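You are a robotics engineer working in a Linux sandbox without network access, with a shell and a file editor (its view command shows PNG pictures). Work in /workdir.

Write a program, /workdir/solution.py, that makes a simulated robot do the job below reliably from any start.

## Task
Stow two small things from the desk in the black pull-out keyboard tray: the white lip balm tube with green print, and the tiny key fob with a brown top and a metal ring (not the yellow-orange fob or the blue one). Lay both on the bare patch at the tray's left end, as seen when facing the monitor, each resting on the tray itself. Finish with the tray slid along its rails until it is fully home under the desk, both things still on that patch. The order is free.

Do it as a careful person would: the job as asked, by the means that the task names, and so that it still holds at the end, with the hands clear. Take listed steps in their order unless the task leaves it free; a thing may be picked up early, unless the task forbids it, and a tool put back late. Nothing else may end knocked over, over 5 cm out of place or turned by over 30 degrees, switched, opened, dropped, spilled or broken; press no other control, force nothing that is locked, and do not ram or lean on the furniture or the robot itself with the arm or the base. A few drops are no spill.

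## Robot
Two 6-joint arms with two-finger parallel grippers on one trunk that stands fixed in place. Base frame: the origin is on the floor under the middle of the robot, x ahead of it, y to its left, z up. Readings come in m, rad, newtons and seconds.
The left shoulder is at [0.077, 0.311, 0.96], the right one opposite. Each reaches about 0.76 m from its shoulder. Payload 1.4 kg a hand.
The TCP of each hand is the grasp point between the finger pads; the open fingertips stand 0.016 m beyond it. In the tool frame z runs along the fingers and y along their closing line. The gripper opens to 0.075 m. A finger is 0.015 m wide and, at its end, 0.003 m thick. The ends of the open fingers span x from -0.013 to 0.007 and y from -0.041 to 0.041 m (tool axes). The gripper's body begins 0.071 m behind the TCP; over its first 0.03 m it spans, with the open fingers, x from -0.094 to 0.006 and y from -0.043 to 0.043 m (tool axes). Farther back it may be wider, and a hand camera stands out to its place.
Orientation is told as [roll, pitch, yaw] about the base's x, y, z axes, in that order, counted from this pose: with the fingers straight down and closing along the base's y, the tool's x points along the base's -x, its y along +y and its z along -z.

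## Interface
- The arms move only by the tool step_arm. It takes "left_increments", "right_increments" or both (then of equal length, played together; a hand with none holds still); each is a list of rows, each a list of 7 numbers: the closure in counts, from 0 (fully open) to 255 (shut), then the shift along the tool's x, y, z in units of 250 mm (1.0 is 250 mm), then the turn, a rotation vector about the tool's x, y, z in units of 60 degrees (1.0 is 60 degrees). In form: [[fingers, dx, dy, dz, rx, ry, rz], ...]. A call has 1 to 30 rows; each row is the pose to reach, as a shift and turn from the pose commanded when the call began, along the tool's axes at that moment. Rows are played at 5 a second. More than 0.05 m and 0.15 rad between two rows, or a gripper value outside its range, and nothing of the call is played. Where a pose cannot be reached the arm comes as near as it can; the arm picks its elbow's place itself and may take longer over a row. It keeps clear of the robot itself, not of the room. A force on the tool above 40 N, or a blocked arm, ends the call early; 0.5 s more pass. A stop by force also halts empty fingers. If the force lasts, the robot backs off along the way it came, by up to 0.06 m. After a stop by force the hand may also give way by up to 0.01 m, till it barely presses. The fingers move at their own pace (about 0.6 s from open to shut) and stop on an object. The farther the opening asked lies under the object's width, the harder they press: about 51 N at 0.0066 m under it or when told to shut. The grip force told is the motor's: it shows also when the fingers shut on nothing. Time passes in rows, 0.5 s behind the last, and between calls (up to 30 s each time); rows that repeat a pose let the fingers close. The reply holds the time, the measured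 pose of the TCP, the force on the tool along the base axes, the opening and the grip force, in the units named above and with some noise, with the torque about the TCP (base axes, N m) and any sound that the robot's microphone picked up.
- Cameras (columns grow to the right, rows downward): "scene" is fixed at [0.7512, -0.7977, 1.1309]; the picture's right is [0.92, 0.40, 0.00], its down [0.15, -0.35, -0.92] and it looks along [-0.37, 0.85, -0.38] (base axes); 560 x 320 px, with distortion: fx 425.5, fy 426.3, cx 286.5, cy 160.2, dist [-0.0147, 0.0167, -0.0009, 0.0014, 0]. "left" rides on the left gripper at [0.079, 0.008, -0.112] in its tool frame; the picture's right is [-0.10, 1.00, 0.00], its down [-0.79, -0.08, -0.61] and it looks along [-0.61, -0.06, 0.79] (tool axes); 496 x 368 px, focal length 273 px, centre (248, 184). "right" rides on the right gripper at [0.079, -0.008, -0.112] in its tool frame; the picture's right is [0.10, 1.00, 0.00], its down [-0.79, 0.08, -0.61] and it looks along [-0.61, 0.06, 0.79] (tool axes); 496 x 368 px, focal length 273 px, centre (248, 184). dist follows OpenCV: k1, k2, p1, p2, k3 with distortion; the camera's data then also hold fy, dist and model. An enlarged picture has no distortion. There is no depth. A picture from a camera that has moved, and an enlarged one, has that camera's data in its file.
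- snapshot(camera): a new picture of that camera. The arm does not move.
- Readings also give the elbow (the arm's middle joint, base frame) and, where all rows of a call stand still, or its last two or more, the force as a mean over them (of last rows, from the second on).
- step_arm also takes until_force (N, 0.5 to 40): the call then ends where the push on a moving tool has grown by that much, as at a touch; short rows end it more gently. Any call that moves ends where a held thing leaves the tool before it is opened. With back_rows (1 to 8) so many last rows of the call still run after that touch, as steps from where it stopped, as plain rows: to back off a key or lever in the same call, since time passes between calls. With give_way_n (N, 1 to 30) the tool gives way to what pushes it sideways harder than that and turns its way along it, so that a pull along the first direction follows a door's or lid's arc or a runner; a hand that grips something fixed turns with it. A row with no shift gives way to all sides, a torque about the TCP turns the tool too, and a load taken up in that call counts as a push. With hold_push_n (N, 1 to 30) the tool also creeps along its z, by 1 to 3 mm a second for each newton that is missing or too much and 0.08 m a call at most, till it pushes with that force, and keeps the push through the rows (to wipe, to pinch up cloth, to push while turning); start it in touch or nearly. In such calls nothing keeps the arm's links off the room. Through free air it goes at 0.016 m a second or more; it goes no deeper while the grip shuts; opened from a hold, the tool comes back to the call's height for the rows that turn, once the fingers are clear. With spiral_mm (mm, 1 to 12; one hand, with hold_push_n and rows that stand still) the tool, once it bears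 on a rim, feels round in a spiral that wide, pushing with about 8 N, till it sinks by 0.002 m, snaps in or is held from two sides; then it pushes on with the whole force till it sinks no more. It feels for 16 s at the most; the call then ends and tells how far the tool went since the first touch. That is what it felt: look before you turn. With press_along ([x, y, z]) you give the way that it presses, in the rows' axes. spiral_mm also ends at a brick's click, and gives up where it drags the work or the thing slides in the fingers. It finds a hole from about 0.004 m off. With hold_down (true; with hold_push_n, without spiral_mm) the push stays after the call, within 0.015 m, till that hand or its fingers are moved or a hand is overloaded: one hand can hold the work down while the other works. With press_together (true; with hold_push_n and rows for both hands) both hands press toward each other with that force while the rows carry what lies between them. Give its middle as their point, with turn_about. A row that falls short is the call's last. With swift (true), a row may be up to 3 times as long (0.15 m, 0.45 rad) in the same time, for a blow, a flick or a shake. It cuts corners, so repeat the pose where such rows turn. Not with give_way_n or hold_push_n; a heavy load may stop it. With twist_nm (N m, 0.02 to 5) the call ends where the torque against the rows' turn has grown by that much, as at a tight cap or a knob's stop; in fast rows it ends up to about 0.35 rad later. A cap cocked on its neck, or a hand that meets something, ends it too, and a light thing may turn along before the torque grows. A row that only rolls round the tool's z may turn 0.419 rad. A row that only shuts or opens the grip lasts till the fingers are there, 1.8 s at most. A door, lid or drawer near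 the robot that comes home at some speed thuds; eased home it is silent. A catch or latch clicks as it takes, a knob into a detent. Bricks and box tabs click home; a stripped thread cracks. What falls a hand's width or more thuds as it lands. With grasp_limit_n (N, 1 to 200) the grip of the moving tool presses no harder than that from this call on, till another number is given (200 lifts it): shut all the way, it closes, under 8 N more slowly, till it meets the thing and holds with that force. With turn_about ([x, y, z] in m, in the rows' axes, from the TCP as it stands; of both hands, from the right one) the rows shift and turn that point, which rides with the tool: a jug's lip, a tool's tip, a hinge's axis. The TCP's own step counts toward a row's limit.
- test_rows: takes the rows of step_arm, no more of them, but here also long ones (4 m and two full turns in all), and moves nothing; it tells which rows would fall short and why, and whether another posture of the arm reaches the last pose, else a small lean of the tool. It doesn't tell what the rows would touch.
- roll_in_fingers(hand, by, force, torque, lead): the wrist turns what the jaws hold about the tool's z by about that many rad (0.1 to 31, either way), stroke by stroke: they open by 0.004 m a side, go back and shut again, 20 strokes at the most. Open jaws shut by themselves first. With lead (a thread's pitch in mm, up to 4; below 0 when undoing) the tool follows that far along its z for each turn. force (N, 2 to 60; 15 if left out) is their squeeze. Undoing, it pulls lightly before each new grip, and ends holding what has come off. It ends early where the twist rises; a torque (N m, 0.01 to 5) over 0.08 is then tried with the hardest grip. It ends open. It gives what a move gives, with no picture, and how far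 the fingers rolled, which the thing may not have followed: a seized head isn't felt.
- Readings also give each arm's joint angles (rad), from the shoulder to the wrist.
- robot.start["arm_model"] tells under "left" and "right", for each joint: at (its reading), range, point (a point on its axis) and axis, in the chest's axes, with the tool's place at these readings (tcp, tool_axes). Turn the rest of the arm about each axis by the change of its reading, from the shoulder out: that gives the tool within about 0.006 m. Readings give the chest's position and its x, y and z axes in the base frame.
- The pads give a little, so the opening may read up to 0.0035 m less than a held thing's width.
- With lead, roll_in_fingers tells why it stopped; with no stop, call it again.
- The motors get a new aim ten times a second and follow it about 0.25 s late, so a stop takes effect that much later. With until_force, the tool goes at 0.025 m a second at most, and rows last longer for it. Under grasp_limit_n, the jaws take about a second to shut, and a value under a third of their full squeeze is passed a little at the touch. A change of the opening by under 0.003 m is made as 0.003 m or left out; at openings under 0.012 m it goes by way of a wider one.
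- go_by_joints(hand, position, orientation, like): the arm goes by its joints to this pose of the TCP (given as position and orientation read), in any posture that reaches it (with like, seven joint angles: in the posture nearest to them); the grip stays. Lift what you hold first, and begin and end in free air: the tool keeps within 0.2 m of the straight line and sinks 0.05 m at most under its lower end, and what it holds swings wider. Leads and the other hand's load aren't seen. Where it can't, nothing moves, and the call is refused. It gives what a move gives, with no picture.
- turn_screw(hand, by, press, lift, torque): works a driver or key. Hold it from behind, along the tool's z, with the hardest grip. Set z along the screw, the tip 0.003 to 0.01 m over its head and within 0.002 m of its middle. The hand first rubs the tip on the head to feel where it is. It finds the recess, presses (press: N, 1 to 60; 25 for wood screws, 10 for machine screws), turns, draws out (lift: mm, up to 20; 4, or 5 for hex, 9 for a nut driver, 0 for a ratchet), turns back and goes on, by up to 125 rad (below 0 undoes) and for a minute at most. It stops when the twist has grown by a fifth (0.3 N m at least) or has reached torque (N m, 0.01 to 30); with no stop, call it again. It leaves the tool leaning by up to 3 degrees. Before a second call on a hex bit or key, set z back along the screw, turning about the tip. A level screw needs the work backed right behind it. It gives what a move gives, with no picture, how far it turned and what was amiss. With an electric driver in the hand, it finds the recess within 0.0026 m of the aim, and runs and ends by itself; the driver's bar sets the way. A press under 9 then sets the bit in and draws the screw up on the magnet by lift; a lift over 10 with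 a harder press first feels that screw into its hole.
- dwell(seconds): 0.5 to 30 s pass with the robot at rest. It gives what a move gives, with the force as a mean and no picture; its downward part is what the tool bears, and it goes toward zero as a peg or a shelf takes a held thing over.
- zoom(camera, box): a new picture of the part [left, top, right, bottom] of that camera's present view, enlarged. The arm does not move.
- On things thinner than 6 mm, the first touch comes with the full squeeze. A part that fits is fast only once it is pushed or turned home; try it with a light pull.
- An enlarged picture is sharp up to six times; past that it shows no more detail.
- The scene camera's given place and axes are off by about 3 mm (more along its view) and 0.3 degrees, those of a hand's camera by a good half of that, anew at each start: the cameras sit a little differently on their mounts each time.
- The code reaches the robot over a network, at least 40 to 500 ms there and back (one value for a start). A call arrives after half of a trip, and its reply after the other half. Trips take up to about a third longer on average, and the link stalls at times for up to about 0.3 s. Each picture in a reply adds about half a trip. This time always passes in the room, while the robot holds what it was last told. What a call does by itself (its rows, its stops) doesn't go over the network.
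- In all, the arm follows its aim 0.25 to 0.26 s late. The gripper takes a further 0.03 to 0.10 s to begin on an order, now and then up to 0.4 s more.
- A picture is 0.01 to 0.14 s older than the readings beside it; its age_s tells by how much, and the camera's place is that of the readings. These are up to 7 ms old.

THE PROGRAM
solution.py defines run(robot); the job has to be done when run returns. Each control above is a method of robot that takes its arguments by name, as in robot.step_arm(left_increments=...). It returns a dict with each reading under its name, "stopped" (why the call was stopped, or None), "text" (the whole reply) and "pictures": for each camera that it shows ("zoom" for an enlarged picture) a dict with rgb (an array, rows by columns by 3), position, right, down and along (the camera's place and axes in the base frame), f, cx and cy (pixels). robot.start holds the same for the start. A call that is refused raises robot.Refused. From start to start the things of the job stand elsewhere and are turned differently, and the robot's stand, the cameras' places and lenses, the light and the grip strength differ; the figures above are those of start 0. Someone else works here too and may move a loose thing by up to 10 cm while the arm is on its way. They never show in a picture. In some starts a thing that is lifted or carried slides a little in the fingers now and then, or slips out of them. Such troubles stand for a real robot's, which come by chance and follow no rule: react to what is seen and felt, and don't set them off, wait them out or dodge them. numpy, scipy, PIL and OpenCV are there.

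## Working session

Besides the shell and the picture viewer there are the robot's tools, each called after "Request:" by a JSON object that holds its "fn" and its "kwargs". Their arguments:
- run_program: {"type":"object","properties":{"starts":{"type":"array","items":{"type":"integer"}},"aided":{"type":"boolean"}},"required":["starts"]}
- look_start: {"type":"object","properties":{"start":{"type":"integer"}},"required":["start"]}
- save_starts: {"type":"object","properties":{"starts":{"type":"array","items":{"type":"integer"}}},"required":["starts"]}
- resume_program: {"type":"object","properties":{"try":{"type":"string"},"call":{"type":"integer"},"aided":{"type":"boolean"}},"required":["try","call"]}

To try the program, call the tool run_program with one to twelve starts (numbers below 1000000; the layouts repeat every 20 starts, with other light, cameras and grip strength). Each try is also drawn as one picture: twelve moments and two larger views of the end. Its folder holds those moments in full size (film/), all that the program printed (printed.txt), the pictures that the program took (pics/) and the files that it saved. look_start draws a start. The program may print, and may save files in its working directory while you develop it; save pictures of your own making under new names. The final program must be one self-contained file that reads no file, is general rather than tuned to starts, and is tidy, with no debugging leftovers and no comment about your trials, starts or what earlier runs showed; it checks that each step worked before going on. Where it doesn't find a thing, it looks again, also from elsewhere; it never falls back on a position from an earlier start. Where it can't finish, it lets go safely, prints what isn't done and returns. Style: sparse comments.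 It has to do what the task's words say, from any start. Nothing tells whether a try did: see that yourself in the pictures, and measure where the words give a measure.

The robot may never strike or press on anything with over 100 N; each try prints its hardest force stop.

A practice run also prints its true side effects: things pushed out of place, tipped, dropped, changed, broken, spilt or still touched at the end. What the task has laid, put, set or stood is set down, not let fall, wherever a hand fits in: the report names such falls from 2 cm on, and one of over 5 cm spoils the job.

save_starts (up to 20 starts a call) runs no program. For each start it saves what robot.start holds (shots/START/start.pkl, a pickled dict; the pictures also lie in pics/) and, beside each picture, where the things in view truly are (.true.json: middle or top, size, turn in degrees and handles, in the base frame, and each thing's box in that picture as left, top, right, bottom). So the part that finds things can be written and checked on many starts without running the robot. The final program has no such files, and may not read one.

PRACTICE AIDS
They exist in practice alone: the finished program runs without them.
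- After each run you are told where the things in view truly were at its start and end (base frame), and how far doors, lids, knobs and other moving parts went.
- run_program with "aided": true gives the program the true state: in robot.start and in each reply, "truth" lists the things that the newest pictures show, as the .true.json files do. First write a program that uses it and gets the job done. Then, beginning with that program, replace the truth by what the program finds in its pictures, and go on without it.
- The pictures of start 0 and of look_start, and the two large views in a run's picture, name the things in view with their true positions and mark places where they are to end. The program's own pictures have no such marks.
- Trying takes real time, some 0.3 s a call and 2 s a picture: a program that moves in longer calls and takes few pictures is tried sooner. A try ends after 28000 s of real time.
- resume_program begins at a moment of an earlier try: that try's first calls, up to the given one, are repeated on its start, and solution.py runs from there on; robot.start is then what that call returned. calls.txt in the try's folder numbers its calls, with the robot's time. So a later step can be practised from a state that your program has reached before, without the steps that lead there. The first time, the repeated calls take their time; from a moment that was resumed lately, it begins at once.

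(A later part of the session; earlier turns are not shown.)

```bash
cd /workdir/dev; cat p0*.py p1*.py
```

```text
"""Stow the lip balm and the brown key fob in the keyboard tray, then slide the tray home.

All planning is done in the desk's frame, which is found in the pictures: x to the right as seen
facing the monitor, y toward the monitor, z up from the floor, the origin under the middle of the
bare patch of the pulled-out tray.
"""
from dataclasses import dataclass

import cv2
import numpy as np
from scipy.optimize import minimize
from scipy.spatial.transform import Rotation

# The furniture, in the desk's frame (m).
DESK_TOP, TRAY_TOP = 0.707, 0.568
HALFWAY = (DESK_TOP + TRAY_TOP) / 2
DESK_LEFT, DESK_FRONT = -0.43, 0.078
CLAMP_X, BOARD_LEFT = -0.081, 0.03
TRAY_LEFT, TRAY_FRONT, TRAY_TRAVEL = -0.058, -0.118, 0.24
KEYBOARD_LEFT = 0.06
PATCH = np.array([0.052, 0.09])

AHEAD, UP = np.array([0.0, 1.0, 0.0]), np.array([0.0, 0.0, 1.0])
FINGERS_DOWN = np.diag([-1.0, 1.0, -1.0])


class Trouble(Exception):
    pass


def turn(vector):
    return Rotation.from_rotvec(vector).as_matrix()


def spin(angle):
    return turn(np.multiply.outer(angle, UP))


def rotvec(matrix):
    return Rotation.from_matrix(matrix).as_rotvec()


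def wrap(angle, period=2 * np.pi):
    return (angle + period / 2) % period - period / 2


def tool(heading, pitch=0.0, roll=0.0):
    """Tool axes, from degrees. The camera trails the heading; pitch swings the tips ahead, roll to the right."""
    angles = np.stack(np.broadcast_arrays(heading, np.negative(pitch), np.negative(roll)), -1)
    return Rotation.from_euler("ZYX", angles, degrees=True).as_matrix() @ FINGERS_DOWN


def combinations(*values):
    return [a.ravel() for a in np.meshgrid(*values, indexing="ij")]


@dataclass
class Frame:
    origin: np.ndarray
    axes: np.ndarray

    def point(self, base_point):
        return (np.asarray(base_point) - self.origin) @ self.axes

    def shifted(self, x, y, angle=0.0):
        return Frame(self.origin + self.axes @ [x, y, 0.0], self.axes @ spin(angle))


BASE = Frame(np.zeros(3), np.eye(3))


class View:
    """A picture with its camera, in a given frame."""

    def __init__(self, picture, frame):
        self.rgb = picture["rgb"].astype(np.float32)
        self.position = frame.point(picture["position"])
        self.axes = frame.axes.T @ np.array([picture[k] for k in ("right", "down", "along")]).T
        self.focal = np.array([picture["f"], picture.get("fy", picture["f"])])
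        self.centre = np.array([picture["cx"], picture["cy"]]) - 0.5
        self.dist = picture.get("dist")

    def pixels(self, points):
        local = (points - self.position) @ self.axes
        x, y = (local[..., i] / np.maximum(local[..., 2], 1e-3) for i in (0, 1))
        if self.dist is not None:
            k1, k2, p1, p2, k3 = self.dist
            r = np.minimum(x * x + y * y, 2.0)
            gain = 1 + r * (k1 + r * (k2 + r * k3))
            x, y = (x * gain + 2 * p1 * x * y + p2 * (r + 2 * x * x),
                    y * gain + 2 * p2 * x * y + p1 * (r + 2 * y * y))
        return np.stack([x, y], -1) * self.focal + self.centre

    def on_level(self, pixel, z):
        ray = self.axes @ np.append((pixel - self.centre) / self.focal, 1.0)
        return self.position + ray * (z - self.position[2]) / min(ray[2], -1e-3)

    def sample(self, image, points, outside=0.0):
        at = np.clip(self.pixels(points), -1e4, 1e4).astype(np.float32)
        return cv2.remap(image, at[..., 0], at[..., 1], cv2.INTER_LINEAR, borderValue=(outside,) * 3)


# ---------------------------------------------------------------- finding the furniture

# Patterns: (x0, x1, y0, y1, weight) boxes that are high or low in a colour measure.
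DESK_PATTERN = [
    (DESK_LEFT + 0.04, CLAMP_X - 0.025, DESK_FRONT, DESK_FRONT + 0.018, 1.0),
    (DESK_LEFT + 0.04, CLAMP_X - 0.025, DESK_FRONT - 0.018, DESK_FRONT, -1.0),
    (CLAMP_X + 0.025, 0.2, DESK_FRONT, DESK_FRONT + 0.012, 0.5),
    (CLAMP_X + 0.025, 0.2, DESK_FRONT - 0.012, DESK_FRONT, -0.5),
    (CLAMP_X - 0.02, CLAMP_X + 0.02, DESK_FRONT + 0.004, DESK_FRONT + 0.05, -1.0),
    (CLAMP_X - 0.042, CLAMP_X - 0.022, DESK_FRONT + 0.004, DESK_FRONT + 0.05, 0.5),
    (CLAMP_X + 0.022, CLAMP_X + 0.042, DESK_FRONT + 0.004, DESK_FRONT + 0.05, 0.5),
]
CORNER_PATTERN = [
    (0.0, 0.012, 0.0, 0.08, 0.5), (-0.012, 0.0, 0.0, 0.08, -0.5),
    (0.0, 0.1, 0.0, 0.012, 0.5), (0.0, 0.1, -0.012, 0.0, -0.5),
]


def woodness(rgb):
    red, green, blue = np.moveaxis(rgb, -1, 0)
    warm = np.clip(((red - blue) / (red + 1) - 0.02) / 0.06, 0, 1)
    level = np.percentile(green[warm > 0.5], 85) if (warm > 0.5).any() else 255.0
    return (warm * np.clip((green / level - 0.35) / 0.45, 0, 1)).astype(np.float32)


def greyness(rgb):
    """High on the blue-black tray, low on the red-brown floor."""
    red, _, blue = np.moveaxis(cv2.GaussianBlur(rgb, (0, 0), 1.0), -1, 0)
    return np.clip(((blue - red) / (blue + red + 10) + 0.25) / 0.25, 0, 1).astype(np.float32)


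def match(view, image, pattern, z, around, angles, reach, cell):
    """Best score, shift and turn of a pattern that lies at height z."""
    boxes = np.round(np.array(pattern)[:, :4] / cell).astype(int)
    n = int(round(reach / cell))
    x0, y0 = boxes[:, 0].min(), boxes[:, 2].min()
    kernel = np.zeros((boxes[:, 3].max() - y0, boxes[:, 1].max() - x0), np.float32)
    for (a, b, c, d), box in zip(boxes, pattern):
        kernel[c - y0:d - y0, a - x0:b - x0] += box[4] / ((b - a) * (d - c))
    x, y = np.meshgrid(np.arange(kernel.shape[1] + 2 * n) + x0 - n, np.arange(kernel.shape[0] + 2 * n) + y0 - n)
    grid = np.stack([(x + 0.5) * cell, (y + 0.5) * cell, np.full(x.shape, z)], -1)
    best = (-np.inf, 0.0, 0.0, 0.0)
    for angle in angles:
        flat = view.sample(image, grid @ spin(angle).T + [*around, 0.0], 0.5)
        _, score, _, (i, j) = cv2.minMaxLoc(cv2.matchTemplate(flat, kernel, cv2.TM_CCORR))
        if score > best[0]:
            shift = spin(angle)[:2, :2] @ [(i - n) * cell, (j - n) * cell] + around
            best = (score, *shift, angle)
    return best


def find_desk(picture):
    """The desk's frame, from its front edge and the tray's clamp on it, or None."""
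    view = View(picture, BASE)
    wood = woodness(view.rgb)
    _, x, y, angle = match(view, wood, DESK_PATTERN, DESK_TOP, (0.45, 0.0), np.radians(np.arange(-170, -9, 2)), 0.36, 0.004)
    fine = angle + np.radians(np.arange(-3, 3.1, 0.25))
    score, x, y, angle = match(view, wood, DESK_PATTERN, DESK_TOP, (x, y), fine, 0.02, 0.001)
    return BASE.shifted(x, y, angle) if score > 1.1 else None


def find_tray(view):
    """How far the tray's front left corner lies from where it is expected, or None."""
    corner = (TRAY_LEFT - 0.002, TRAY_FRONT - 0.009)  # the hand droops, so it sees the corner a little nearer
    score, x, y, _ = match(view, greyness(view.rgb), CORNER_PATTERN, TRAY_TOP, corner, np.radians(np.arange(-10, 11)), 0.07, 0.001)
    return np.array([x, y]) - corner if score > 0.6 else None
```

```bash
cd /workdir/dev; cat p2*.py p3*.py
```

```text
# ---------------------------------------------------------------- finding the things

def ramp(value, zero, one):
    return np.clip((value - zero) / (one - zero), 0, 1).astype(np.float32)


def block(half, z0, z1):
    return np.array([(x, y, z) for x in (-half, half) for y in (-half, half) for z in (z0, z1)])


def circle(radius, count=16):
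    angles = np.linspace(0, 2 * np.pi, count, endpoint=False)
    return radius * np.cos(angles), radius * np.sin(angles)


@dataclass
class Sighting:
    x: float
    y: float
    angle: float
    level: float
    score: float
    sureness: float = 1.0

    @property
    def xy(self):
        return np.array([self.x, self.y])

    @property
    def middle(self):
        return np.array([self.x, self.y, self.level + PINCH_HEIGHT])

    @property
    def in_tray(self):
        return self.level < HALFWAY

    def place(self, points):
        return points @ spin(self.angle).T + [self.x, self.y, self.level]


class Crop:
    """The picture round a point, at a fixed scale, for fitting outlines."""
    CELL, SIZE = 0.0006, 240

    def __init__(self, view, point):
        self.view = view
        self.scale = ((point - view.position) @ view.axes[:, 2]) / (view.focal[0] * self.CELL)
        self.offset = self.SIZE / 2 - self.scale * view.pixels(point)
        warp = np.column_stack([self.scale * np.eye(2), self.offset])
        smooth = cv2.GaussianBlur(view.rgb, (0, 0), max(0.5, 0.5 / self.scale))
        self.rgb = cv2.warpAffine(smooth, warp, (self.SIZE, self.SIZE))

    def pixels(self, points):
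        return self.view.pixels(points) * self.scale + self.offset

    def outline(self, parts, seen):
        mask = np.zeros((self.SIZE, self.SIZE), np.uint8)
        for part in parts:
            hull = cv2.convexHull(np.round(self.pixels(seen.place(part)) * 16).astype(np.int32))
            cv2.fillConvexPoly(mask, hull, 255, cv2.LINE_AA, 4)
        return mask.astype(np.float32) / 255

    def fit(self, measure, parts, guesses):
        """The pose whose outline covers the measure best, scored by its contrast with the rim."""
        level, gain = guesses[0].level, measure - 0.5
        unit = np.array([0.002, 0.002, 0.12])

        def cost(pose):
            return -float((self.outline(parts, Sighting(*pose * unit, level, 0.0)) * gain).sum())

        starts = sorted((np.array([g.x, g.y, g.angle]) / unit for g in guesses), key=cost)[:3]
        best = min((minimize(cost, s, method="Nelder-Mead",
                             options={"initial_simplex": s + np.eye(4, 3), "xatol": 0.05, "fatol": 0.5})
                    for s in starts), key=lambda result: result.fun)
        seen = Sighting(*best.x * unit, level, 0.0)
        inside = self.outline(parts, seen)
        seen.score = (inside * measure).sum() / (inside.sum() + 1) - self.around(measure, parts, seen, 17)
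        return seen

    def around(self, measure, parts, seen, size):
        """The mean of a measure in a rim round the outline."""
        inside = self.outline(parts, seen)
        rim = cv2.dilate(inside, np.ones((size, size))) - cv2.dilate(inside, np.ones((5, 5)))
        return (rim * measure).sum() / (rim.sum() + 1)


class Thing:
    def find(self, view, level, area):
        """The best sighting on a surface at this height, within (x0, x1, y0, y1), or None."""
        wood = woodness(view.rgb) > 0.7
        on_desk = level > HALFWAY and wood.any()
        tint = np.median(view.rgb[wood, 2] / (view.rgb[wood, 0] + 1)) if on_desk else 0.8
        marks = self.mark(cv2.GaussianBlur(view.rgb, (0, 0), 0.7), tint) > 0.5
        _, _, stats, centres = cv2.connectedComponentsWithStats(marks.astype(np.uint8))
        seeds = []
        for count, centre in zip(stats[1:, cv2.CC_STAT_AREA], centres[1:]):
            point = view.on_level(centre, level + 0.008)
            size = count * (((point - view.position) @ view.axes[:, 2]) / view.focal[0]) ** 2
            inside = area[0] < point[0] < area[1] and area[2] < point[1] < area[3]
            if inside and self.MARK[0] < size < self.MARK[1] and np.linalg.norm((point - view.position)[:2]) < 0.32:
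                seeds.append((size, point))
        seeds.sort(key=lambda seed: -seed[0])
        found = [self.examine(Crop(view, point), point, level, tint) for _, point in seeds[:8]]
        best = max(found, key=lambda seen: seen.score, default=None)
        return best if best and best.score > self.LEAST_SCORE else None


class Fob(Thing):
    """A brown cube with a button on top; its x points to the ring, from which a cord runs to -y."""
    name = "key fob"
    MARK, LEAST_SCORE = (0.8e-4, 8e-4), 0.55
    PARTS = [block(0.0067, 0.0005, 0.0105), block(0.0036, 0.0105, 0.0165)]
    TAIL = np.array([(0.0115 + x, y, 0.002) for x, y in zip(*circle(0.0045, 8))]
                    + [(0.016 + 0.006 * s, -0.003 - 0.026 * s, 0.001) for s in np.linspace(0, 1, 12)])
    FOOT = np.vstack([block(0.008, 0.0, 0.0)[::2], TAIL[::2], [(0.026, -0.03, 0.0)]])
    PITCH, SLACK, SLEWS = 22, 0.0035, [-30, -15, 0, 15, 30]
    SPOTS = np.column_stack(combinations([-0.016, -0.004, 0.008], [-0.05, -0.02, 0.0, 0.01, 0.02, 0.03, 0.04]))

    @staticmethod
    def mark(rgb, tint):
        red, green, blue = np.moveaxis(rgb, -1, 0) + 1
        orange = ramp(blue / red / min(tint, 0.8), 0.68, 0.48)
        return orange * ramp(green / red, 0.86, 0.78) * ramp(green / red, 0.26, 0.34) * ramp(red, 12, 22)

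    @staticmethod
    def awkwardness(axes):
        tilt = np.degrees(np.arccos(np.clip(axes[:, 2, 2], -1, 1)))
        return 0.2 * tilt + 0.02 * tilt ** 2

    def examine(self, crop, point, level, tint):
        guesses = [Sighting(*point[:2], angle, level, 0.0) for angle in np.radians(np.arange(0, 90, 15))]
        seen = crop.fit(self.mark(crop.rgb, tint), self.PARTS, guesses)
        red, green, blue = np.moveaxis(crop.rgb, -1, 0) + 1
        floor = (green < 0.72 * red) & (blue < 0.62 * red) & (red > 12)
        seen.score -= crop.around(floor, self.PARTS, seen, 41)
        shade = np.log(red + 20)
        thin = cv2.morphologyEx(shade, cv2.MORPH_TOPHAT if seen.in_tray else cv2.MORPH_BLACKHAT, np.ones((7, 7)))
        body = cv2.dilate(crop.outline(self.PARTS, seen), np.ones((7, 7)))
        thin = cv2.dilate(np.minimum(thin, 0.3) * (1 - body), np.ones((9, 9)))

        def tail(angle):
            at = crop.pixels(Sighting(seen.x, seen.y, angle, level, 0.0).place(self.TAIL))
            column, row = np.clip(np.round(at).astype(int), 0, crop.SIZE - 1).T
            return thin[row, column].mean()

        angles = seen.angle + np.arange(4) * np.pi / 2
        tails = np.array([tail(angle) for angle in angles])
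        seen.angle, seen.sureness = angles[tails.argmax()], np.diff(np.sort(tails))[-1]
        return seen


class Balm(Thing):
    """A white tube; its x points to the end with the green band."""
    name = "lip balm"
    MARK, LEAST_SCORE = (1.2e-5, 4e-4), 0.7
    BAND = 0.023
    PARTS = [np.array([(x, y, 0.008 + z) for x in (-0.033, 0.033) for y, z in zip(*circle(0.008))])]
    FOOT = np.array([(x, y, 0.0) for x in np.linspace(-0.033, 0.033, 7) for y in (-0.008, 0.008)])
    PITCH, SLACK, SLEWS = 12, 0.007, [-15, 0, 15]
    SPOTS = np.column_stack(combinations([-0.018, -0.024, -0.01, 0.0], [-0.04, -0.03, -0.018]))

    @staticmethod
    def mark(rgb, tint):
        red, green, blue = np.moveaxis(rgb, -1, 0) + 8
        return ramp((green - red) / (green + red), 0.07, 0.15) * ramp(green / blue, 0.88, 0.96) * ramp(green, 45, 65)

    @staticmethod
    def awkwardness(axes):
        """It should lie level, and along the rails so that it doesn't roll when the tray slides."""
        across, _, slope = np.degrees(np.arcsin(np.clip(np.abs(axes[:, :, 0]), 0, 1))).T
        return 1.5 * slope + 0.3 * across

    def examine(self, crop, point, level, tint):
        guesses = [Sighting(*(point - self.BAND * spin(angle)[:, 0])[:2], angle, level, 0.0)
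                   for angle in np.radians(np.arange(0, 360, 8))]
        red, green, blue = np.moveaxis(crop.rgb, -1, 0) + 1
        if guesses[0].in_tray:
            dark = np.median(red[red > 2])
            white = ramp(red, dark + 0.25 * (np.percentile(red, 98) - dark), dark + 0.55 * (np.percentile(red, 98) - dark))
        else:
            cool = (blue - red) / (blue + red)
            wood = woodness(crop.rgb) > 0.7
            plain, bright = (np.median(cool[wood]), np.median(green[wood])) if wood.any() else (0.0, 255.0)
            white = ramp(cool - plain, 0.02, 0.08) * ramp(green / bright, 0.5, 0.65)
        return crop.fit(np.maximum(white, self.mark(crop.rgb, tint)), self.PARTS, guesses)


# ---------------------------------------------------------------- reach and clearance

# Boxes to keep clear of: (x0, x1, y0, y1, z0, z1).
DESK = np.array([
    (DESK_LEFT, 1.0, DESK_FRONT, 0.8, DESK_TOP - 0.026, DESK_TOP),
    (CLAMP_X - 0.025, CLAMP_X + 0.025, DESK_FRONT - 0.006, 0.145, 0.61, DESK_TOP + 0.005),
    (BOARD_LEFT, 0.7, 0.095, 0.2, DESK_TOP, 0.75),
    (BOARD_LEFT, 0.7, 0.2, 0.5, DESK_TOP, 0.81),
])
TRAY = np.array([
    (TRAY_LEFT, 0.62, TRAY_FRONT, 0.21, TRAY_TOP - 0.02, TRAY_TOP),
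    (TRAY_LEFT, 0.62, TRAY_FRONT, -0.092, TRAY_TOP, 0.575),
    (KEYBOARD_LEFT, 0.43, -0.08, 0.06, TRAY_TOP, 0.606),
])
CLUTTER = np.array([
    (-0.145, 0.0, 0.275, 0.365, DESK_TOP, 0.724),  # remote control
    (-0.44, -0.305, 0.34, 0.545, DESK_TOP, 0.745),  # microphone, with a margin: foot, pole, boom
    (-0.42, -0.33, 0.37, 0.485, DESK_TOP, 1.0),
    (-0.425, -0.34, 0.26, 0.7, 0.975, 1.035),
    (-0.215, -0.06, 0.475, 0.7, DESK_TOP, 0.97),  # speaker
])
# The robot's own shoulder plate and column, in the base frame.
TRUNK = np.array([(-0.2, 0.16, -0.5, 0.5, 0.79, 0.86), (-0.1, 0.08, -0.08, 0.08, 0.0, 1.4)])
# Balls (x, y, z, radius) round the hand without its fingertips, in the tool's frame.
HAND = np.array(
    [(x, y, z, 0.012) for x in (-0.082, -0.044, -0.005) for y in (-0.04, 0.0, 0.04) for z in (-0.067, -0.092)]
    + [(-0.044, 0.0, z, 0.036) for z in (-0.125, -0.165)]
    + [(0.079, 0.0, -0.112, 0.02), (0.035, 0.0, -0.12, 0.01)]
    + [(x, y, z, 0.006) for x, z in ((0.0, -0.025), (-0.03, -0.025), (-0.05, -0.045)) for y in (-0.03, 0.03)])
FINGERTIPS = np.array([(0.0, y, 0.004, 0.012) for y in (-0.02, 0.02)])
# Poses are those of this point between the pads, in the tool's frame. It rests this high when the tips touch.
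PINCH = np.array([-0.001, 0.0, 0.010])
PINCH_HEIGHT = 0.007
OPEN, AJAR, SHUT = 0.075, 0.042, 0.0
# The readings can't be trusted with the elbow straighter than this (rad).
LEAST_BEND = 0.7


def box_distance(points, boxes):
    beyond = np.maximum(boxes[:, 0::2] - points[..., None, :], points[..., None, :] - boxes[:, 1::2])
    return (np.linalg.norm(np.maximum(beyond, 0), axis=-1) + np.minimum(beyond.max(-1), 0)).min(-1)


def drawn(pose, up, back=0.0):
    """The pose raised, and drawn back along the fingers."""
    position, rot = pose
    return position + up * UP - back * rot[..., 2], rot


def between(a, b, shares):
    """Poses at these shares of the straight way from a to b."""
    share = shares[:, None]
    return a[0] + share * (b[0] - a[0]), turn(share * rotvec(b[1] @ a[1].T)) @ a[1]


class Chain:
    """An arm's kinematics, for many poses at once, in the base frame."""

    def __init__(self, start, side):
        model = start["arm_model"][side]
        chest, axes = np.array(start["chest position"]), np.array(start["chest axes"])
        self.at = np.array(model["at"])
        self.low, self.high = np.array(model["range"]).T
        self.points = chest + np.array(model["point"]) @ axes
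        self.axes = np.array(model["axis"]) @ axes
        self.tcp = chest + np.array(model["tcp"]) @ axes
        self.tool = (np.array(model["tool_axes"]) @ axes).T

    def forward(self, joints):
        """TCP, tool axes, and each joint's point and axis."""
        rot, shift = np.tile(np.eye(3), (len(joints), 1, 1)), np.zeros((len(joints), 3))
        points, axes = [], []
        for point, axis, change in zip(self.points, self.axes, (joints - self.at).T):
            points.append(rot @ point + shift)
            axes.append(rot @ axis)
            rot = rot @ turn(change[:, None] * axis)
            shift = points[-1] - rot @ point
        return rot @ self.tcp + shift, rot @ self.tool, np.stack(points, 1), np.stack(axes, 1)

    def solve(self, positions, rotations):
        """Joint points, the elbow's bend, and whether each pose is reached away from the limits."""
        spare = np.minimum(0.06, (self.high - self.low) / 2)
        low, high = self.low + spare, self.high - spare
        low[3] = LEAST_BEND
        joints = np.tile([self.at[0], 1.0, 0.0, 1.5, 0.0, np.pi / 2, 0.0], (len(positions), 1))
        for _ in range(25):
            tcp, rot, points, axes = self.forward(joints)
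            error = np.hstack([positions - tcp, 0.2 * rotvec(rotations @ rot.transpose(0, 2, 1))])
            jacobian = np.concatenate([np.cross(axes, tcp[:, None] - points), 0.2 * axes], -1)
            step = np.linalg.solve(jacobian @ jacobian.transpose(0, 2, 1) + 1e-4 * np.eye(7), jacobian @ error[..., None])
            joints = np.clip(joints + np.clip(step[..., 0], -0.4, 0.4), low, high)
        return points, joints[:, 3], np.linalg.norm(error, axis=1) < 0.001


class Arm:
    """One arm. A pose is (position of the pinch point, tool axes) in the desk's frame."""

    def __init__(self, robot, side):
        self.robot, self.side = robot, side
        self.frame, self.room = BASE, np.vstack([DESK, TRAY, CLUTTER])
        self.chain = Chain(robot.start, side)
        self.reply = robot.start
        self.command = self.measured()
        self.opening = OPEN
        tcp, rot = self.command
        self.camera = View(robot.start["pictures"][side], Frame(tcp + rot @ PINCH, rot))

    def read(self, name):
        return self.reply[f"{self.side}_{name}"]

    def measured(self):
        return np.array(self.read("position")), Rotation.from_euler("xyz", self.read("orientation")).as_matrix() @ FINGERS_DOWN

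    def from_base(self, tcp, rot):
        return self.frame.point(tcp + rot @ PINCH), self.frame.axes.T @ rot

    def to_base(self, position, rot):
        rot = self.frame.axes @ rot
        return position @ self.frame.axes.T + self.frame.origin - rot @ PINCH, rot

    @property
    def pose(self):
        return self.from_base(*self.measured())

    @property
    def aim(self):
        return self.from_base(*self.command)

    @property
    def force(self):
        return np.array(self.read("force")) @ self.frame.axes

    @property
    def width(self):
        return self.read("gripper_width")

    def clearance(self, positions, rotations, tips=False, stretch=False):
        """Distance of arm and hand from the room for each pose, or of the elbow from its limit; -1 out of reach."""
        tcp, rot = self.to_base(positions, rotations)
        joints, bend, reached = self.chain.solve(tcp, rot)
        hand = np.vstack([HAND, FINGERTIPS]) if tips else HAND
        forearm = [joints[:, 3] + share * (joints[:, 4] - joints[:, 3]) for share in np.linspace(0, 1, 6)]
        balls = np.concatenate([tcp[:, None] + hand[:, :3] @ rot.transpose(0, 2, 1), np.stack(forearm + [joints[:, 5]], 1)], 1)
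        radii = np.append(hand[:, 3], np.full(7, 0.042))
        distance = (np.minimum(box_distance(self.frame.point(balls), self.room), box_distance(balls, TRUNK)) - radii).min(1)
        if stretch:
            distance = np.minimum(distance, 0.13 * (bend - LEAST_BEND))
        return np.where(reached, distance, -1.0)

    def choose(self, positions, rotations, cost, retreats=()):
        """The cheapest pose that is clear, also when drawn (up, back) from there. A millimetre of room is worth 1."""
        positions = np.broadcast_to(positions, (len(cost), 3))
        order = np.argsort(cost)
        best, pose = np.inf, None
        for first in range(0, len(order), 400):
            batch = order[first:first + 400]
            if cost[batch[0]] >= best:
                break
            room = self.clearance(positions[batch], rotations[batch], stretch=True)
            for retreat in retreats:
                free = (room > 0.006) & (cost[batch] + 1000 * np.maximum(0.03 - room, 0) < best)
                if free.any():
                    away = drawn((positions[batch[free]], rotations[batch[free]]), *retreat)
                    room[free] = np.minimum(room[free], self.clearance(*away, tips=True))
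            total = np.where(room > 0.006, cost[batch] + 1000 * np.maximum(0.03 - room, 0), np.inf)
            if total.min() < best:
                best, index = total.min(), batch[total.argmin()]
                pose = positions[index], rotations[index]
        return pose

    def near(self, position, rot):
        """A clear pose at this position, turned as little as may be from these axes."""
        twists = np.radians(np.column_stack(combinations(np.arange(-28, 29, 4), np.arange(-28, 29, 4), np.arange(-40, 41, 10))))
        return self.choose(np.array(position), turn(twists) @ rot, np.linalg.norm(twists * [50, 50, 20], axis=1))

    def play(self, positions, rotations, openings=None, **options):
        """Command these poses, five a second. False if the robot stopped early."""
        tcp, rot = self.to_base(positions, rotations)
        openings = np.full(len(tcp), self.opening) if openings is None else openings
        for first in range(0, len(tcp), 30):
            part = slice(first, first + 30)
            origin, axes = self.command
            rows = np.column_stack([255 * (1 - openings[part] / OPEN), (tcp[part] - origin) @ axes / 0.25,
                                    rotvec(axes.T @ rot[part]) / (np.pi / 3)])
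            self.reply = self.robot.step_arm(**{f"{self.side}_increments": rows.tolist()}, **options)
            if self.reply["stopped"]:
                self.command = self.measured()
                return False
            self.command = tcp[part][-1], rot[part][-1]
        return True

    def move(self, goal, speed=0.12):
        """Take the command to the goal along a straight line, easing in and out."""
        start = self.aim
        seconds = max(np.linalg.norm(goal[0] - start[0]) / speed, np.linalg.norm(rotvec(goal[1] @ start[1].T)) / 0.45)
        count = int(np.ceil(seconds * 7.5 + 0.01))
        share = np.arange(1, count + 1) / count
        return self.play(*between(start, goal, share * share * (3 - 2 * share)))

    def shift(self, offset, speed=0.08):
        position, rot = self.aim
        return self.move((position + offset, rot), speed)

    def settle(self, goal, tolerance=0.002):
        """The joints are soft: command past the goal till the readings agree with it."""
        for _ in range(6):
            (position, rot), (aimed, aimed_rot) = self.pose, self.aim
            error, twist = goal[0] - position, goal[1] @ rot.T
            if np.abs(error).max() < tolerance and np.linalg.norm(rotvec(twist)) < 0.03:
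                break
            if np.linalg.norm(aimed - position) > 0.03 or not self.move((aimed + error, twist @ aimed_rot), 0.06):
                return False
        return True

    def route(self, goal, area):
        """Waypoints of a clear way to the goal: straight, or by one or two poses in the area."""
        start = self.aim
        ends = self.clearance(np.array([start[0], goal[0]]), np.array([start[1], goal[1]]), tips=True)
        if ends[1] < 0.004:
            return None
        wanted = 0.03 if ends[0] < -0.5 else min(0.03, ends.min() - 0.003)

        def room(a, b):
            pairs = [between(p, q, np.linspace(0.07, 0.93, 13)) for p, q in zip(a, b)]
            return self.clearance(*map(np.concatenate, zip(*pairs)), tips=True).reshape(len(pairs), -1).min(1)

        def length(a, b):
            return np.linalg.norm(a[0] - b[0]) + 0.1 * np.linalg.norm(rotvec(a[1] @ b[1].T))

        direct = room([start], [goal])[0]
        if direct >= wanted:
            return [goal]
        random = np.random.default_rng(0)
        places = random.uniform(area[0::2], area[1::2], (1500, 3))
        outward = places - self.frame.point(self.chain.points[0])
        headings = np.degrees(np.arctan2(outward[:, 1], outward[:, 0])) + random.uniform(-100, 100, len(places))
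        rotations = tool(headings, random.uniform(-5, 50, len(places)), random.uniform(-20, 20, len(places)))
        free = np.flatnonzero(self.clearance(places, rotations, tips=True) >= wanted)
        vias = sorted(((places[i], rotations[i]) for i in free), key=lambda via: length(start, via) + length(via, goal))[:200]
        ways = [(direct, [goal])]
        if vias:
            out, home = room([start] * len(vias), vias), room(vias, [goal] * len(vias))
            ways += [(min(a, b), [via, goal]) for a, b, via in zip(out, home, vias)]
            if max(way[0] for way in ways) < wanted:
                best_out, best_home = (np.argsort(-np.minimum(side, wanted), kind="stable")[:12] for side in (out, home))
                first, second = combinations(best_out, best_home)
                link = room([vias[i] for i in first], [vias[i] for i in second])
                ways += [(min(out[i], c, home[j]), [vias[i], vias[j], goal]) for i, j, c in zip(first, second, link)]
        best, way = max(ways, key=lambda way: min(way[0], wanted))
        return way if best >= min(wanted, 0.008) else None

    def travel(self, goal, area=(-0.6, 0.1, -0.3, 0.3, 0.76, 1.12), speed=0.15):
        way = self.route(goal, area)
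        return way is not None and all(self.move(pose, speed) for pose in way)

    def set_opening(self, opening, rows=2, **options):
        position, rot = self.aim
        openings = np.append(np.linspace(min(self.width, OPEN), opening, rows)[1:], opening)
        self.opening = opening
        return self.play(np.tile(position, (rows, 1)), np.tile(rot, (rows, 1, 1)), openings, **options)

    def lift(self, height):
        position, rot = self.aim
        return self.move((np.append(position[:2], self.pose[0][2] + height + 0.008), rot), 0.08)

    def touch_down(self, lowest):
        """Go down in small steps till the tool stops following. Returns the height felt under the tips, or None."""
        heights, pushes = [self.pose[0][2]], [self.force[2]]
        while heights[-1] > lowest and len(heights) < 40:
            if not self.shift(-0.003 * UP):
                return None
            heights.append(self.pose[0][2])
            pushes.append(self.force[2])
            stalled = len(heights) > 3 and heights[-4] - heights[-1] < 0.0025
            if stalled and pushes[-1] > 3.5 and self.aim[0][2] < heights[-1] - 0.009:
                self.shift(0.005 * UP)
                position, rot = self.pose
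                return position[2] - PINCH_HEIGHT - abs(rot[2, 1]) * self.width / 2
        return None

    def look(self, at=None):
        """A picture from the hand's camera; enlarged round a point if one is given."""
        if at is None:
            return View(self.robot.snapshot(camera=self.side)["pictures"][self.side], self.frame)
        position, rot = self.pose
        size = np.array(self.camera.rgb.shape[1::-1])
        corner = np.clip(self.camera.pixels((at - position) @ rot) - size / 4, 0, size / 2)
        box = [int(value) for value in (*corner, *(corner + size / 2))]
        return View(self.robot.zoom(camera=self.side, box=box)["pictures"]["zoom"], self.frame)
```

```bash
cd /workdir/dev; cat p4*.py; cat wrap.py; cat lib.py; cat /tmp/t.py
```

```text
# ---------------------------------------------------------------- the job

DESK_AREA = (DESK_LEFT - 0.05, 0.07, DESK_FRONT - 0.035, 0.48)
TRAY_AREA = (TRAY_LEFT - 0.03, 0.2, TRAY_FRONT - 0.03, 0.16)
DESK_LOOKOUTS = [(-0.2, 0.04, 0.85), (-0.3, 0.1, 0.85), (-0.1, 0.13, 0.85), (-0.22, 0.2, 0.83), (-0.33, 0.02, 0.83)]
TRAY_LOOKOUTS = [(-0.03, -0.11, 0.635), (-0.04, -0.13, 0.68), (0.0, -0.06, 0.68)]
LOW_OVER_DESK = (DESK_LEFT + 0.04, -0.02, DESK_FRONT + 0.03, 0.3, DESK_TOP + 0.06, DESK_TOP + 0.09)
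BEFORE_TRAY = (-0.05, 0.3, -0.35, -0.05, 0.7, 1.0)
HIGH_HOVER, LOW_HOVER = (0.04, 0.05), (0.032, 0.012)
CARRY_HEIGHT = DESK_TOP + 0.053
GRIP_FORCE = 20


def gaps(points, others):
    """Least distance, seen from above, from each set of points to the others."""
    return np.linalg.norm(points[..., None, :2] - others[:, :2], axis=-1).min((-1, -2))


def finger_marks(positions, rotations):
    tips = np.array([(x, side * (AJAR / 2 + 0.003), 0.0) for x in (-0.008, 0.006) for side in (-1, 1)])
    return positions[..., None, :] + tips @ rotations.transpose(0, 2, 1)


def patch_margin(points):
    return (PATCH - np.abs(points[..., :2])).min((-1, -2))


def bearing(axes):
    return np.arctan2(axes[..., 1, 0], axes[..., 0, 0])


class Job:
    def __init__(self, robot):
        self.robot = robot
        self.left, self.right = Arm(robot, "left"), Arm(robot, "right")
        self.things = [Fob(), Balm()]
        self.seen = {}
        self.lost = {}  # where a thing was last known to be
        self.laid = {}  # for a thing set down in the tray: the pose to see it from, and the height felt there
        self.tray_level = TRAY_TOP + 0.005
        self.holding = False

    def do(self):
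        self.locate_desk()
        self.locate_tray()
        for _ in range(10):
            if self.unstowed():
                self.stow(self.unstowed()[0])
        if self.unstowed():
            raise Trouble("too many tries")
        if not self.left.travel((np.array([-0.27, 0.02, 0.88]), tool(70, 10))):
            raise Trouble("the left hand couldn't make room")
        self.close_tray()

    def unstowed(self):
        def stowed(thing):
            seen = self.seen.get(thing)
            if not (thing in self.laid and seen and seen.in_tray):
                return False
            foot = seen.place(thing.FOOT)
            crowded = thing is list(self.laid)[-1] and gaps(foot, self.neighbour(thing, True)) < 0.004
            return patch_margin(foot) > 0.002 and not crowded

        return [thing for thing in self.things if not stowed(thing)]

    def neighbour(self, thing, in_tray):
        """The other thing's footprint, if it lies on this surface."""
        other = next(t for t in self.things if t is not thing)
        seen = self.seen.get(other)
        return seen.place(other.FOOT) if seen and seen.in_tray == in_tray else np.full((1, 3), 9.0)

    # ------------------------------------------------------------ looking

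    def locate_desk(self):
        frame = find_desk(self.robot.start["pictures"]["scene"])
        for camera in ("scene", "right", "left"):
            if frame is None:
                (self.left if camera == "left" else self.right).shift(0.05 * UP)
                frame = find_desk(self.robot.snapshot(camera=camera)["pictures"][camera])
        if frame is None:
            raise Trouble("the desk wasn't found")
        self.left.frame = self.right.frame = frame
        if not self.right.travel(self.right.from_base(np.array([0.25, -0.4, 0.98]), FINGERS_DOWN)):
            raise Trouble("the right hand couldn't make room")

    def look_from(self, place, heading, pitch):
        pose = self.left.near(place, tool(heading, pitch))
        return self.left.look() if pose and self.left.travel(pose) else None

    def locate_tray(self):
        """The left arm reads wrongly at the end of its reach: tie its frame to the tray as its own camera sees it."""
        arm, total = self.left, np.zeros(2)
        for place in [TRAY_LOOKOUTS[i] for i in (0, 0, 1, 0, 1)]:
            view = self.look_from(place, 90, 5)
            shift = view and find_tray(view)
            if shift is not None:
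                total += shift
                arm.frame = arm.frame.shifted(*shift)
                arm.room = np.vstack([DESK, TRAY, CLUTTER - np.repeat([*total, 0.0], 2)])
                if np.linalg.norm(shift) < 0.02:
                    return
        raise Trouble("the tray wasn't found")

    def spot(self, thing, view):
        found = [thing.find(view, DESK_TOP, DESK_AREA), thing.find(view, self.tray_level, TRAY_AREA)] if view else []
        seen = max(filter(None, found), key=lambda seen: seen.score, default=None)
        return seen and self.note(thing, seen)

    def note(self, thing, seen):
        """Keep a sighting. Where it hardly shows which way the fob points, an earlier one may tell."""
        old = self.seen.get(thing)
        if old and old.sureness > seen.sureness < 0.08 and np.linalg.norm(old.xy - seen.xy) < 0.04:
            seen.angle, seen.sureness = old.angle + wrap(seen.angle - old.angle, np.pi / 2), old.sureness
        self.seen[thing] = seen
        return seen

    def forget(self, thing):
        if thing in self.seen:
            self.lost[thing] = self.seen.pop(thing).middle

    def glance(self, thing):
        return self.spot(thing, self.left.look(self.seen[thing].middle)) or self.spot(thing, self.left.look())

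    def search(self, thing):
        lookouts = [(place, 70, 15) for place in DESK_LOOKOUTS] + [(place, 90, 5) for place in TRAY_LOOKOUTS]
        if thing in self.lost:
            lookouts.sort(key=lambda lookout: np.linalg.norm(lookout[0] - self.lost[thing] - [-0.02, -0.08, 0.12]))
        for lookout in lookouts + [(place, heading - 50, pitch) for place, heading, pitch in lookouts]:
            view = self.look_from(*lookout)
            for other in self.things:
                if other not in self.seen:
                    self.spot(other, view)
            if thing in self.seen:
                return self.seen[thing]
        raise Trouble(f"the {thing.name} wasn't found")

    def check(self, thing):
        """Look where a thing that was set down lies now."""
        viewpoint, self.tray_level = self.laid[thing]
        if not (thing in self.seen and self.left.travel(viewpoint) and self.glance(thing)):
            self.forget(thing)
            self.search(thing)

    # ------------------------------------------------------------ picking up

    def plan_grasp(self, thing, seen):
        flips, slews, pitches, rolls = combinations([0, 180], thing.SLEWS, np.arange(-8, 45, 4), np.arange(-20, 21, 5))
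        rotations = tool(np.degrees(seen.angle) + flips + slews, pitches, rolls)
        crowding = np.maximum(0.008 - gaps(finger_marks(seen.middle, rotations), self.neighbour(thing, seen.in_tray)), 0)
        turning = np.linalg.norm(rotvec(rotations @ self.left.pose[1].T), axis=1)
        cost = (0.5 * np.abs(pitches - thing.PITCH) + 0.8 * np.abs(rolls) + 0.05 * rolls ** 2 + 0.7 * np.abs(slews)
                + 4 * turning + 1000 * crowding)
        way_out = (0.17, 0.0) if seen.in_tray else (0.05, 0.0)
        return self.left.choose(seen.middle, rotations, cost, [LOW_HOVER, HIGH_HOVER, way_out])

    def hover(self, thing, seen):
        """Bring the fingers just over the thing, looking anew at each stage. Returns where it lies."""
        stage = HIGH_HOVER
        for _ in range(7):
            grasp = self.plan_grasp(thing, seen)
            if not grasp or not self.left.travel(drawn(grasp, *stage)):
                return None
            before, seen = seen, self.glance(thing)
            if not seen:
                return None
            moved = np.linalg.norm(seen.xy - before.xy)
            if stage is LOW_HOVER and moved < 0.02 and abs(wrap(seen.angle - before.angle, np.pi)) < 0.3:
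                return seen
            stage = LOW_HOVER if moved < 0.05 else HIGH_HOVER
        return None

    def straddle(self, thing, seen):
        """Set the fingertips down on either side of the thing. Returns where it lies."""
        arm = self.left
        grasp = self.plan_grasp(thing, seen)
        if not grasp or not arm.move(drawn(grasp, 0.032)):
            return None
        position, rot = drawn(grasp, 0.022)
        for _ in range(4):
            level = arm.settle((position, rot)) and arm.touch_down(seen.level - 0.012)
            if not level:
                return None
            pinch = arm.pose[0]
            found = thing.find(arm.look(pinch), level, pinch[[0, 0, 1, 1]] + [-0.06, 0.06, -0.06, 0.06])
            if not found:
                return None
            self.note(thing, found)
            along, across, _ = np.abs((found.middle - pinch) @ spin(bearing(rot)))
            if along < thing.SLACK and across < 0.006:
                return found
            if across > 0.015:
                return None
            position = np.append(found.xy, pinch[2] + 0.008)
            arm.lift(0.012)
        return None

    def grips(self):
        return 0.009 < self.left.width < 0.023

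    def pick(self, thing):
        """Returns the thing's axes in the tool's frame and how far its middle lies along its x from the pinch, or None."""
        arm = self.left
        if arm.opening != AJAR:
            arm.set_opening(AJAR)
        seen = self.hover(thing, self.seen.get(thing) or self.search(thing))
        seen = seen and self.straddle(thing, seen)
        if not seen:
            return None
        pinch, rot = arm.pose
        axes = spin(seen.angle + wrap(bearing(rot) - seen.angle, np.pi / 2))  # the jaws turn it square
        self.laid.pop(thing, None)
        arm.set_opening(SHUT, grasp_limit_n=GRIP_FORCE)
        self.holding = self.grips()
        return (rot.T @ axes, (seen.middle - pinch) @ axes[:, 0]) if self.holding else None

    # ------------------------------------------------------------ setting down

    def plan_place(self, thing, held, offset):
        headings, pitches, rolls, spots = combinations(
            np.arange(-30, 121, 10), np.arange(0, 49, 4), np.arange(-12, 29, 4), np.arange(len(thing.SPOTS)))
        rotations = tool(headings, pitches, rolls)
        axes = rotations @ held
        foot = (thing.FOOT + [offset, 0.0, 0.0]) @ spin(bearing(axes)).transpose(0, 2, 1)
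        middles = (foot.min(1) + foot.max(1))[:, :2] / 2
        positions = np.column_stack([thing.SPOTS[spots] - middles, np.full(len(foot), TRAY_TOP + PINCH_HEIGHT)])
        foot = foot + positions[:, None]
        there = self.neighbour(thing, True)
        to_come = [Sighting(*t.SPOTS[0], np.pi / 2, TRAY_TOP, 0.0).place(t.FOOT) for t in self.unstowed() if t is not thing]
        gap = np.minimum(gaps(foot, np.vstack([there] + to_come)), gaps(finger_marks(positions, rotations), there) + 0.004)
        margin = patch_margin(foot)
        cost = (thing.awkwardness(axes) + 0.4 * np.abs(rolls)
                + 900 * np.maximum(0.022 - gap, 0) + 600 * np.maximum(0.024 - margin, 0)
                + 4000 * np.maximum(0.012 - np.minimum(gap, margin), 0))
        return self.left.choose(positions, rotations, cost, [(up, 0.0) for up in (0.05, 0.08, 0.11, 0.17)])

    def carry(self, place):
        """Stay low over the desk, and never over the floor beside the tray."""
        arm = self.left
        position, rot = arm.pose
        if position[2] > HALFWAY:
            if not (arm.lift(CARRY_HEIGHT - position[2]) and self.grips()):
                return False
            edge = arm.near((-0.015, DESK_FRONT + 0.03, CARRY_HEIGHT + 0.012), place[1])
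            if not (edge and arm.travel(edge, LOW_OVER_DESK) and arm.move((np.append(place[0][:2], CARRY_HEIGHT), place[1]))):
                return False
        elif not (arm.lift(0.035) and arm.move(drawn(place, 0.06))):
            return False
        return arm.move(drawn(place, 0.045)) and arm.settle(drawn(place, 0.034), 0.003) and self.grips()

    def let_go(self):
        """Set down what is held, part the fingers slowly and lift them straight up."""
        arm = self.left
        position, rot = arm.pose
        if self.holding and self.grips():
            level = DESK_TOP if position[1] > DESK_FRONT and position[2] > HALFWAY else TRAY_TOP
            arm.move((np.append(position[:2], min(position[2], level + 0.04)), rot), 0.06)
            arm.touch_down(level - 0.012)
        self.holding = False
        if arm.opening < AJAR:
            arm.set_opening(AJAR, rows=6)
        arm.lift(0.045)

    def stow(self, thing):
        held = self.pick(thing)
        place = held and self.plan_place(thing, *held)
        level = place and self.carry(place) and self.left.touch_down(TRAY_TOP - 0.012)
        if level and self.grips():
            self.holding = False
            self.let_go()
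            self.seen[thing] = Sighting(*place[0][:2], bearing(place[1] @ held[0]), level, 0.0, 0.08)
            self.laid[thing] = self.left.aim, level
            for laid in reversed(self.laid):
                self.check(laid)
        else:
            self.forget(thing)
            if held:
                self.lost[thing] = self.left.pose[0]
            self.let_go()

    # ------------------------------------------------------------ the tray

    def plan_push(self):
        """The pose of the shut fingers for each y on the way; they level out to pass under the desk."""
        def pose(x, first, last, y):
            share = np.clip((y - TRAY_FRONT) / (TRAY_TRAVEL - 0.02), 0, 1)
            return np.stack(np.broadcast_arrays(x, y, TRAY_TOP), -1), tool(90, first + share * (last - first))

        options = combinations(np.arange(0.02, 0.21, 0.02), [40, 48, 56], np.arange(69, 88, 3))
        ys = np.linspace(TRAY_FRONT - 0.05, TRAY_FRONT + TRAY_TRAVEL + 0.02, 8)
        room = np.min([self.right.clearance(*pose(*options, y), stretch=True) for y in ys], 0)
        best = np.argmax(np.minimum(room, 0.035) - 0.02 * np.abs(options[0] - 0.08) - 1e-4 * np.abs(options[1] - 48))
        if room[best] < 0.008:
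            raise Trouble("the tray is out of reach")
        return lambda y: pose(*(values[best] for values in options), y)

    def feel_tray(self):
        """The height of the tray's thin front edge as the right arm reads it, felt beside the keyboard."""
        arm = self.right
        spot = arm.near((0.025, TRAY_FRONT + 0.02, TRAY_TOP + 0.045), tool(90, 45))
        if not (spot and arm.travel(drawn(spot, 0.06), BEFORE_TRAY) and arm.move(spot) and arm.settle(spot, 0.003)):
            raise Trouble("the right hand didn't get to the tray")
        level = arm.touch_down(TRAY_TOP - 0.005) or TRAY_TOP
        arm.lift(0.03)
        return np.clip(level, TRAY_TOP + 0.002, TRAY_TOP + 0.03) - 0.008

    def push(self, pose, y, height):
        """Push on from y till the tray stands still. False if the fingers slide off its edge first."""
        arm = self.right
        places, step = [y], 0.006
        while len(places) < 90 and y < self.home + 0.04:
            position, aimed = arm.pose[0], arm.aim[0]
            lag = max(aimed[1] - position[1], 0.0)
            if lag > 0.008 and not self.touched:
                self.home, self.touched = np.clip(y + TRAY_TRAVEL + 0.004, self.home - 0.03, self.home + 0.03), True
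            # The soft arm gives way downward under the push: aim higher by a share of the lag.
            rise = 0.65 * lag + 0.6 * (height - position[2]) - 0.002
            went = arm.move((np.array([aimed[0], aimed[1] + step, height + rise]), pose(y + step)[1]), 1.3 * step)
            y = arm.pose[0][1]
            places.append(y)
            if abs(arm.pose[0][2] - height) > 0.012:
                return False
            if not went or len(places) > 4 and y - places[-4] < 0.0015 and self.slid:
                return y > self.home - 0.015
            self.slid |= lag > 0.008 and y - places[-2] > step / 2
            sliding = self.slid and y - places[-2] > step / 2 or y > self.home - TRAY_TRAVEL + 0.04 and lag < 0.008
            step = 0.004 if y > self.home - 0.025 else 0.02 if sliding and y < self.home - 0.05 else 0.007
        return False


# ---- development logging
import pickle, time, traceback
np.set_printoptions(precision=4, suppress=True, linewidth=200)
_LOG = []
_S = {}
def _truth(name):
    t = _S.get("truth") or []
    if isinstance(t, dict): t = t.get("things", [])
    f = _S["job"].left.frame
    out = None
    for x in t:
        if x["name"] == name and "centre" in x:
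            out = [f.point(x["centre"]), x.get("yaw"), x.get("tilt"), x.get("now")]
    return out
def _t():
    fb, f, b, c = (_truth(n) for n in ("brown key fob's button", "brown key fob", "lip balm", "lip balm cap"))
    s = ""
    if f: s += f" |fob {fb[0] if fb else f[0]} yaw {(f[1]-45+180)%360-180:.0f} tilt {f[2]}" + (f" btn {fb[3]}" if fb and abs(fb[3])>0.0005 else "")
    if b and c: s += f" |balm {b[0]*0.74+c[0]*0.26} yaw {np.degrees(np.arctan2(*(b[0]-c[0])[1::-1])):.0f} tilt {b[2]}"
    return s
def _ang(rot):
    h, p, r = Rotation.from_matrix(rot @ FINGERS_DOWN).as_euler("ZYX", degrees=True)
    return f"({h:.0f},{-p:.0f},{-r:.0f})"
def _fmt(v):
    if isinstance(v, Sighting): return f"S({v.x:.4f} {v.y:.4f} {np.degrees(wrap(v.angle)):.0f} lv{v.level:.4f} sc{v.score:.2f})"
    if isinstance(v, tuple) and len(v) == 2 and getattr(v[1], "shape", 0) == (3, 3): return f"{v[0]}{_ang(v[1])}"
    if isinstance(v, Thing): return v.name
    if isinstance(v, View): return "view"
    if isinstance(v, np.ndarray) and v.ndim > 1: return "arr"
    return str(v)[:80]
class _Proxy:
    def __init__(s, robot):
        s.r, s.start, s.Refused, s.n = robot, robot.start, robot.Refused, 0
        _S["truth"] = robot.start.get("truth"); _LOG.append(("start", {}, robot.start, None))
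    def __getattr__(s, name):
        def call(**kw):
            r = getattr(s.r, name)(**kw); s.n += 1; _S["n"] = s.n
            if r.get("truth"): _S["truth"] = r["truth"]
            _S["clock"] = r.get("clock", _S.get("clock"))
            f = _S["job"].left.frame
            _LOG.append((name, kw, r, (f.origin, f.axes)))
            extra = [l for l in r["text"].split("\n") if l.startswith(("heard", "stopped")) or "short" in l or "reach" in l]
            if extra: print("   !!", s.n, extra)
            return r
        return call
def _spy(cls, name, state=False, truth=False):
    f = getattr(cls, name)
    def g(self, *a, **k):
        t = time.process_time(); r = f(self, *a, **k); t = time.process_time() - t
        arm = self if isinstance(self, Arm) else None
        st = f" @{_fmt(arm.pose)} d{np.round((arm.aim[0]-arm.pose[0])*1000)} F{np.round(arm.force)} w{arm.width}" if state else ""
        print(f"[{_S.get('n',0)} t{_S.get('clock',0)}] {name}({', '.join(_fmt(x) for x in a[:2] if not isinstance(x, np.ndarray) or x.size<4)}) -> {_fmt(r)}{st}{_t() if truth else ''}" + (f" cpu{t:.1f}" if t > 1 else ""))
        return r
    setattr(cls, name, g)
for _n in ("travel", "settle", "touch_down", "set_opening"): _spy(Arm, _n, True, _n in ("touch_down", "set_opening"))
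for _n in ("spot", "check", "straddle", "let_go"): _spy(Job, _n, truth=True)
for _n in ("plan_place", "carry", "locate_tray", "hover"): _spy(Job, _n)
_find_tray = find_tray
def find_tray(view):
    r = _find_tray(view)
    print("find_tray", r, match(view, greyness(view.rgb), CORNER_PATTERN, TRAY_TOP, (TRAY_LEFT, TRAY_FRONT), np.radians(np.arange(-8, 9)), 0.06, 0.001))
    return r
_init = Job.__init__
def _i(self, robot): _S["job"] = self; _init(self, robot)
Job.__init__ = _i
_move = Arm.move
def _m(self, *a, **k):
    r = _move(self, *a, **k)
    if self.side == "right" and self.pose[0][2] < 0.6:
        t = _truth("keyboard tray")
        print(f"  push [{_S['n']}] @{_fmt(self.pose)} d{np.round((self.aim[0]-self.pose[0])*1000)} F{np.round(self.force)} tray {t[3] if t else None}")
    return r
Arm.move = _m
_run = run
def run(robot):
    try:
        import contextlib, io
        buf = io.StringIO()
        try:
            with contextlib.redirect_stdout(buf):
                _run(_Proxy(robot))
        finally:
            open("trace.txt", "w").write(buf.getvalue())
            print("\n".join([l for l in buf.getvalue().split("\n") if l.startswith(("   !!", "Done", "Not done")) or "-> False" in l or ("-> None" in l and "let_go" not in l and "locate_" not in l)][-12:])[-1500:])
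        for x in (robot.start.get("truth") or []):
            if "top" in x and x["name"] == "keyboard tray": print("true origin in final frame", _S["job"].left.frame.point(x["top"]))
    except Exception:
        traceback.print_exc(); print(traceback.format_exc())
    finally:
        pickle.dump(_LOG, open("log.pkl", "wb"))
import sys; sys.path.insert(0,'/workdir/dev')
import glob
for _f in sorted(glob.glob('/workdir/dev/p[0-4]_*.py')): exec(compile(open(_f).read(),_f,'exec'))
import geo
np.set_printoptions(precision=4,suppress=True,linewidth=160)
class Fake:
    class Refused(Exception): pass
    def __init__(s,n): s.start=geo.load(n)
def trueframe(n):
    O=geo.origin(n); return BASE.shifted(O[0],O[1],-np.pi/4)
exec(open('/workdir/dev/lib.py').read())
import time
def ang(rot):
    h, p, r = Rotation.from_matrix(rot @ FINGERS_DOWN).as_euler("ZYX", degrees=True)
    return f"({h:.0f},{-p:.0f},{-r:.0f})"
for n in range(20):
    j=Job(Fake(n)); f=trueframe(n); j.left.frame=j.right.frame=f
    th={}
    for c in ('scene','left','right'): th.update(geo.things(n,c))
    fob,balm=j.things
    k=th['brown key fob']; a=np.radians(k['yaw']-45)
    c=f.point(k['centre'])-spin(a)@[0.010,-0.011,0]
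    sf=Sighting(c[0],c[1],a,DESK_TOP,1); sb=Sighting(-0.168,0.137,np.pi/2,DESK_TOP,1)
    j.seen={fob:sf,balm:sb}
    line=f'{n} base {f.point(j.left.chain.points[0])[:2]} '
    for t,s in ((fob,sf),(balm,sb)):
        t0=time.time()
        g=j.plan_grasp(t,s); held=g[1].T@spin(s.angle); t1=time.time()
        p=j.plan_place(t,held,0.0); t2=time.time()
        ax=p[1]@held
        j.seen[t]=Sighting(*p[0][:2],np.arctan2(ax[1,0],ax[0,0]),TRAY_TOP,1); j.laid[t]=1
        cl=min(j.left.clearance(p[0]+np.outer([0,.04,.07,.1,.17],UP),np.tile(p[1],(5,1,1))))
        j.left.command=j.left.to_base(np.append(g[0][:2],CARRY_HEIGHT),g[1])
        e=j.left.near((-0.015,DESK_FRONT+0.03,CARRY_HEIGHT+0.008),p[1]); way=j.left.route(e,LOW_OVER_DESK); line+=" e"+ang(e[1])
        line+=f'| {g[0][:2]}{ang(g[1])} c{j.left.clearance(g[0][None],g[1][None])[0]:.3f} -> {p[0][:2]}{ang(p[1])} c{cl:.3f} g{gaps(j.seen[t].place(t.FOOT),j.neighbour(t,True)):.3f} m{patch_margin(j.seen[t].place(t.FOOT)):.3f} way{len(way) if way else None} {t1-t0:.1f}s {t2-t1:.1f}s'
    pp=j.plan_push()
    print(line,'| push',pp(-0.15)[0][0].round(2),ang(pp(-0.15)[1]),ang(pp(0.13)[1]))
```

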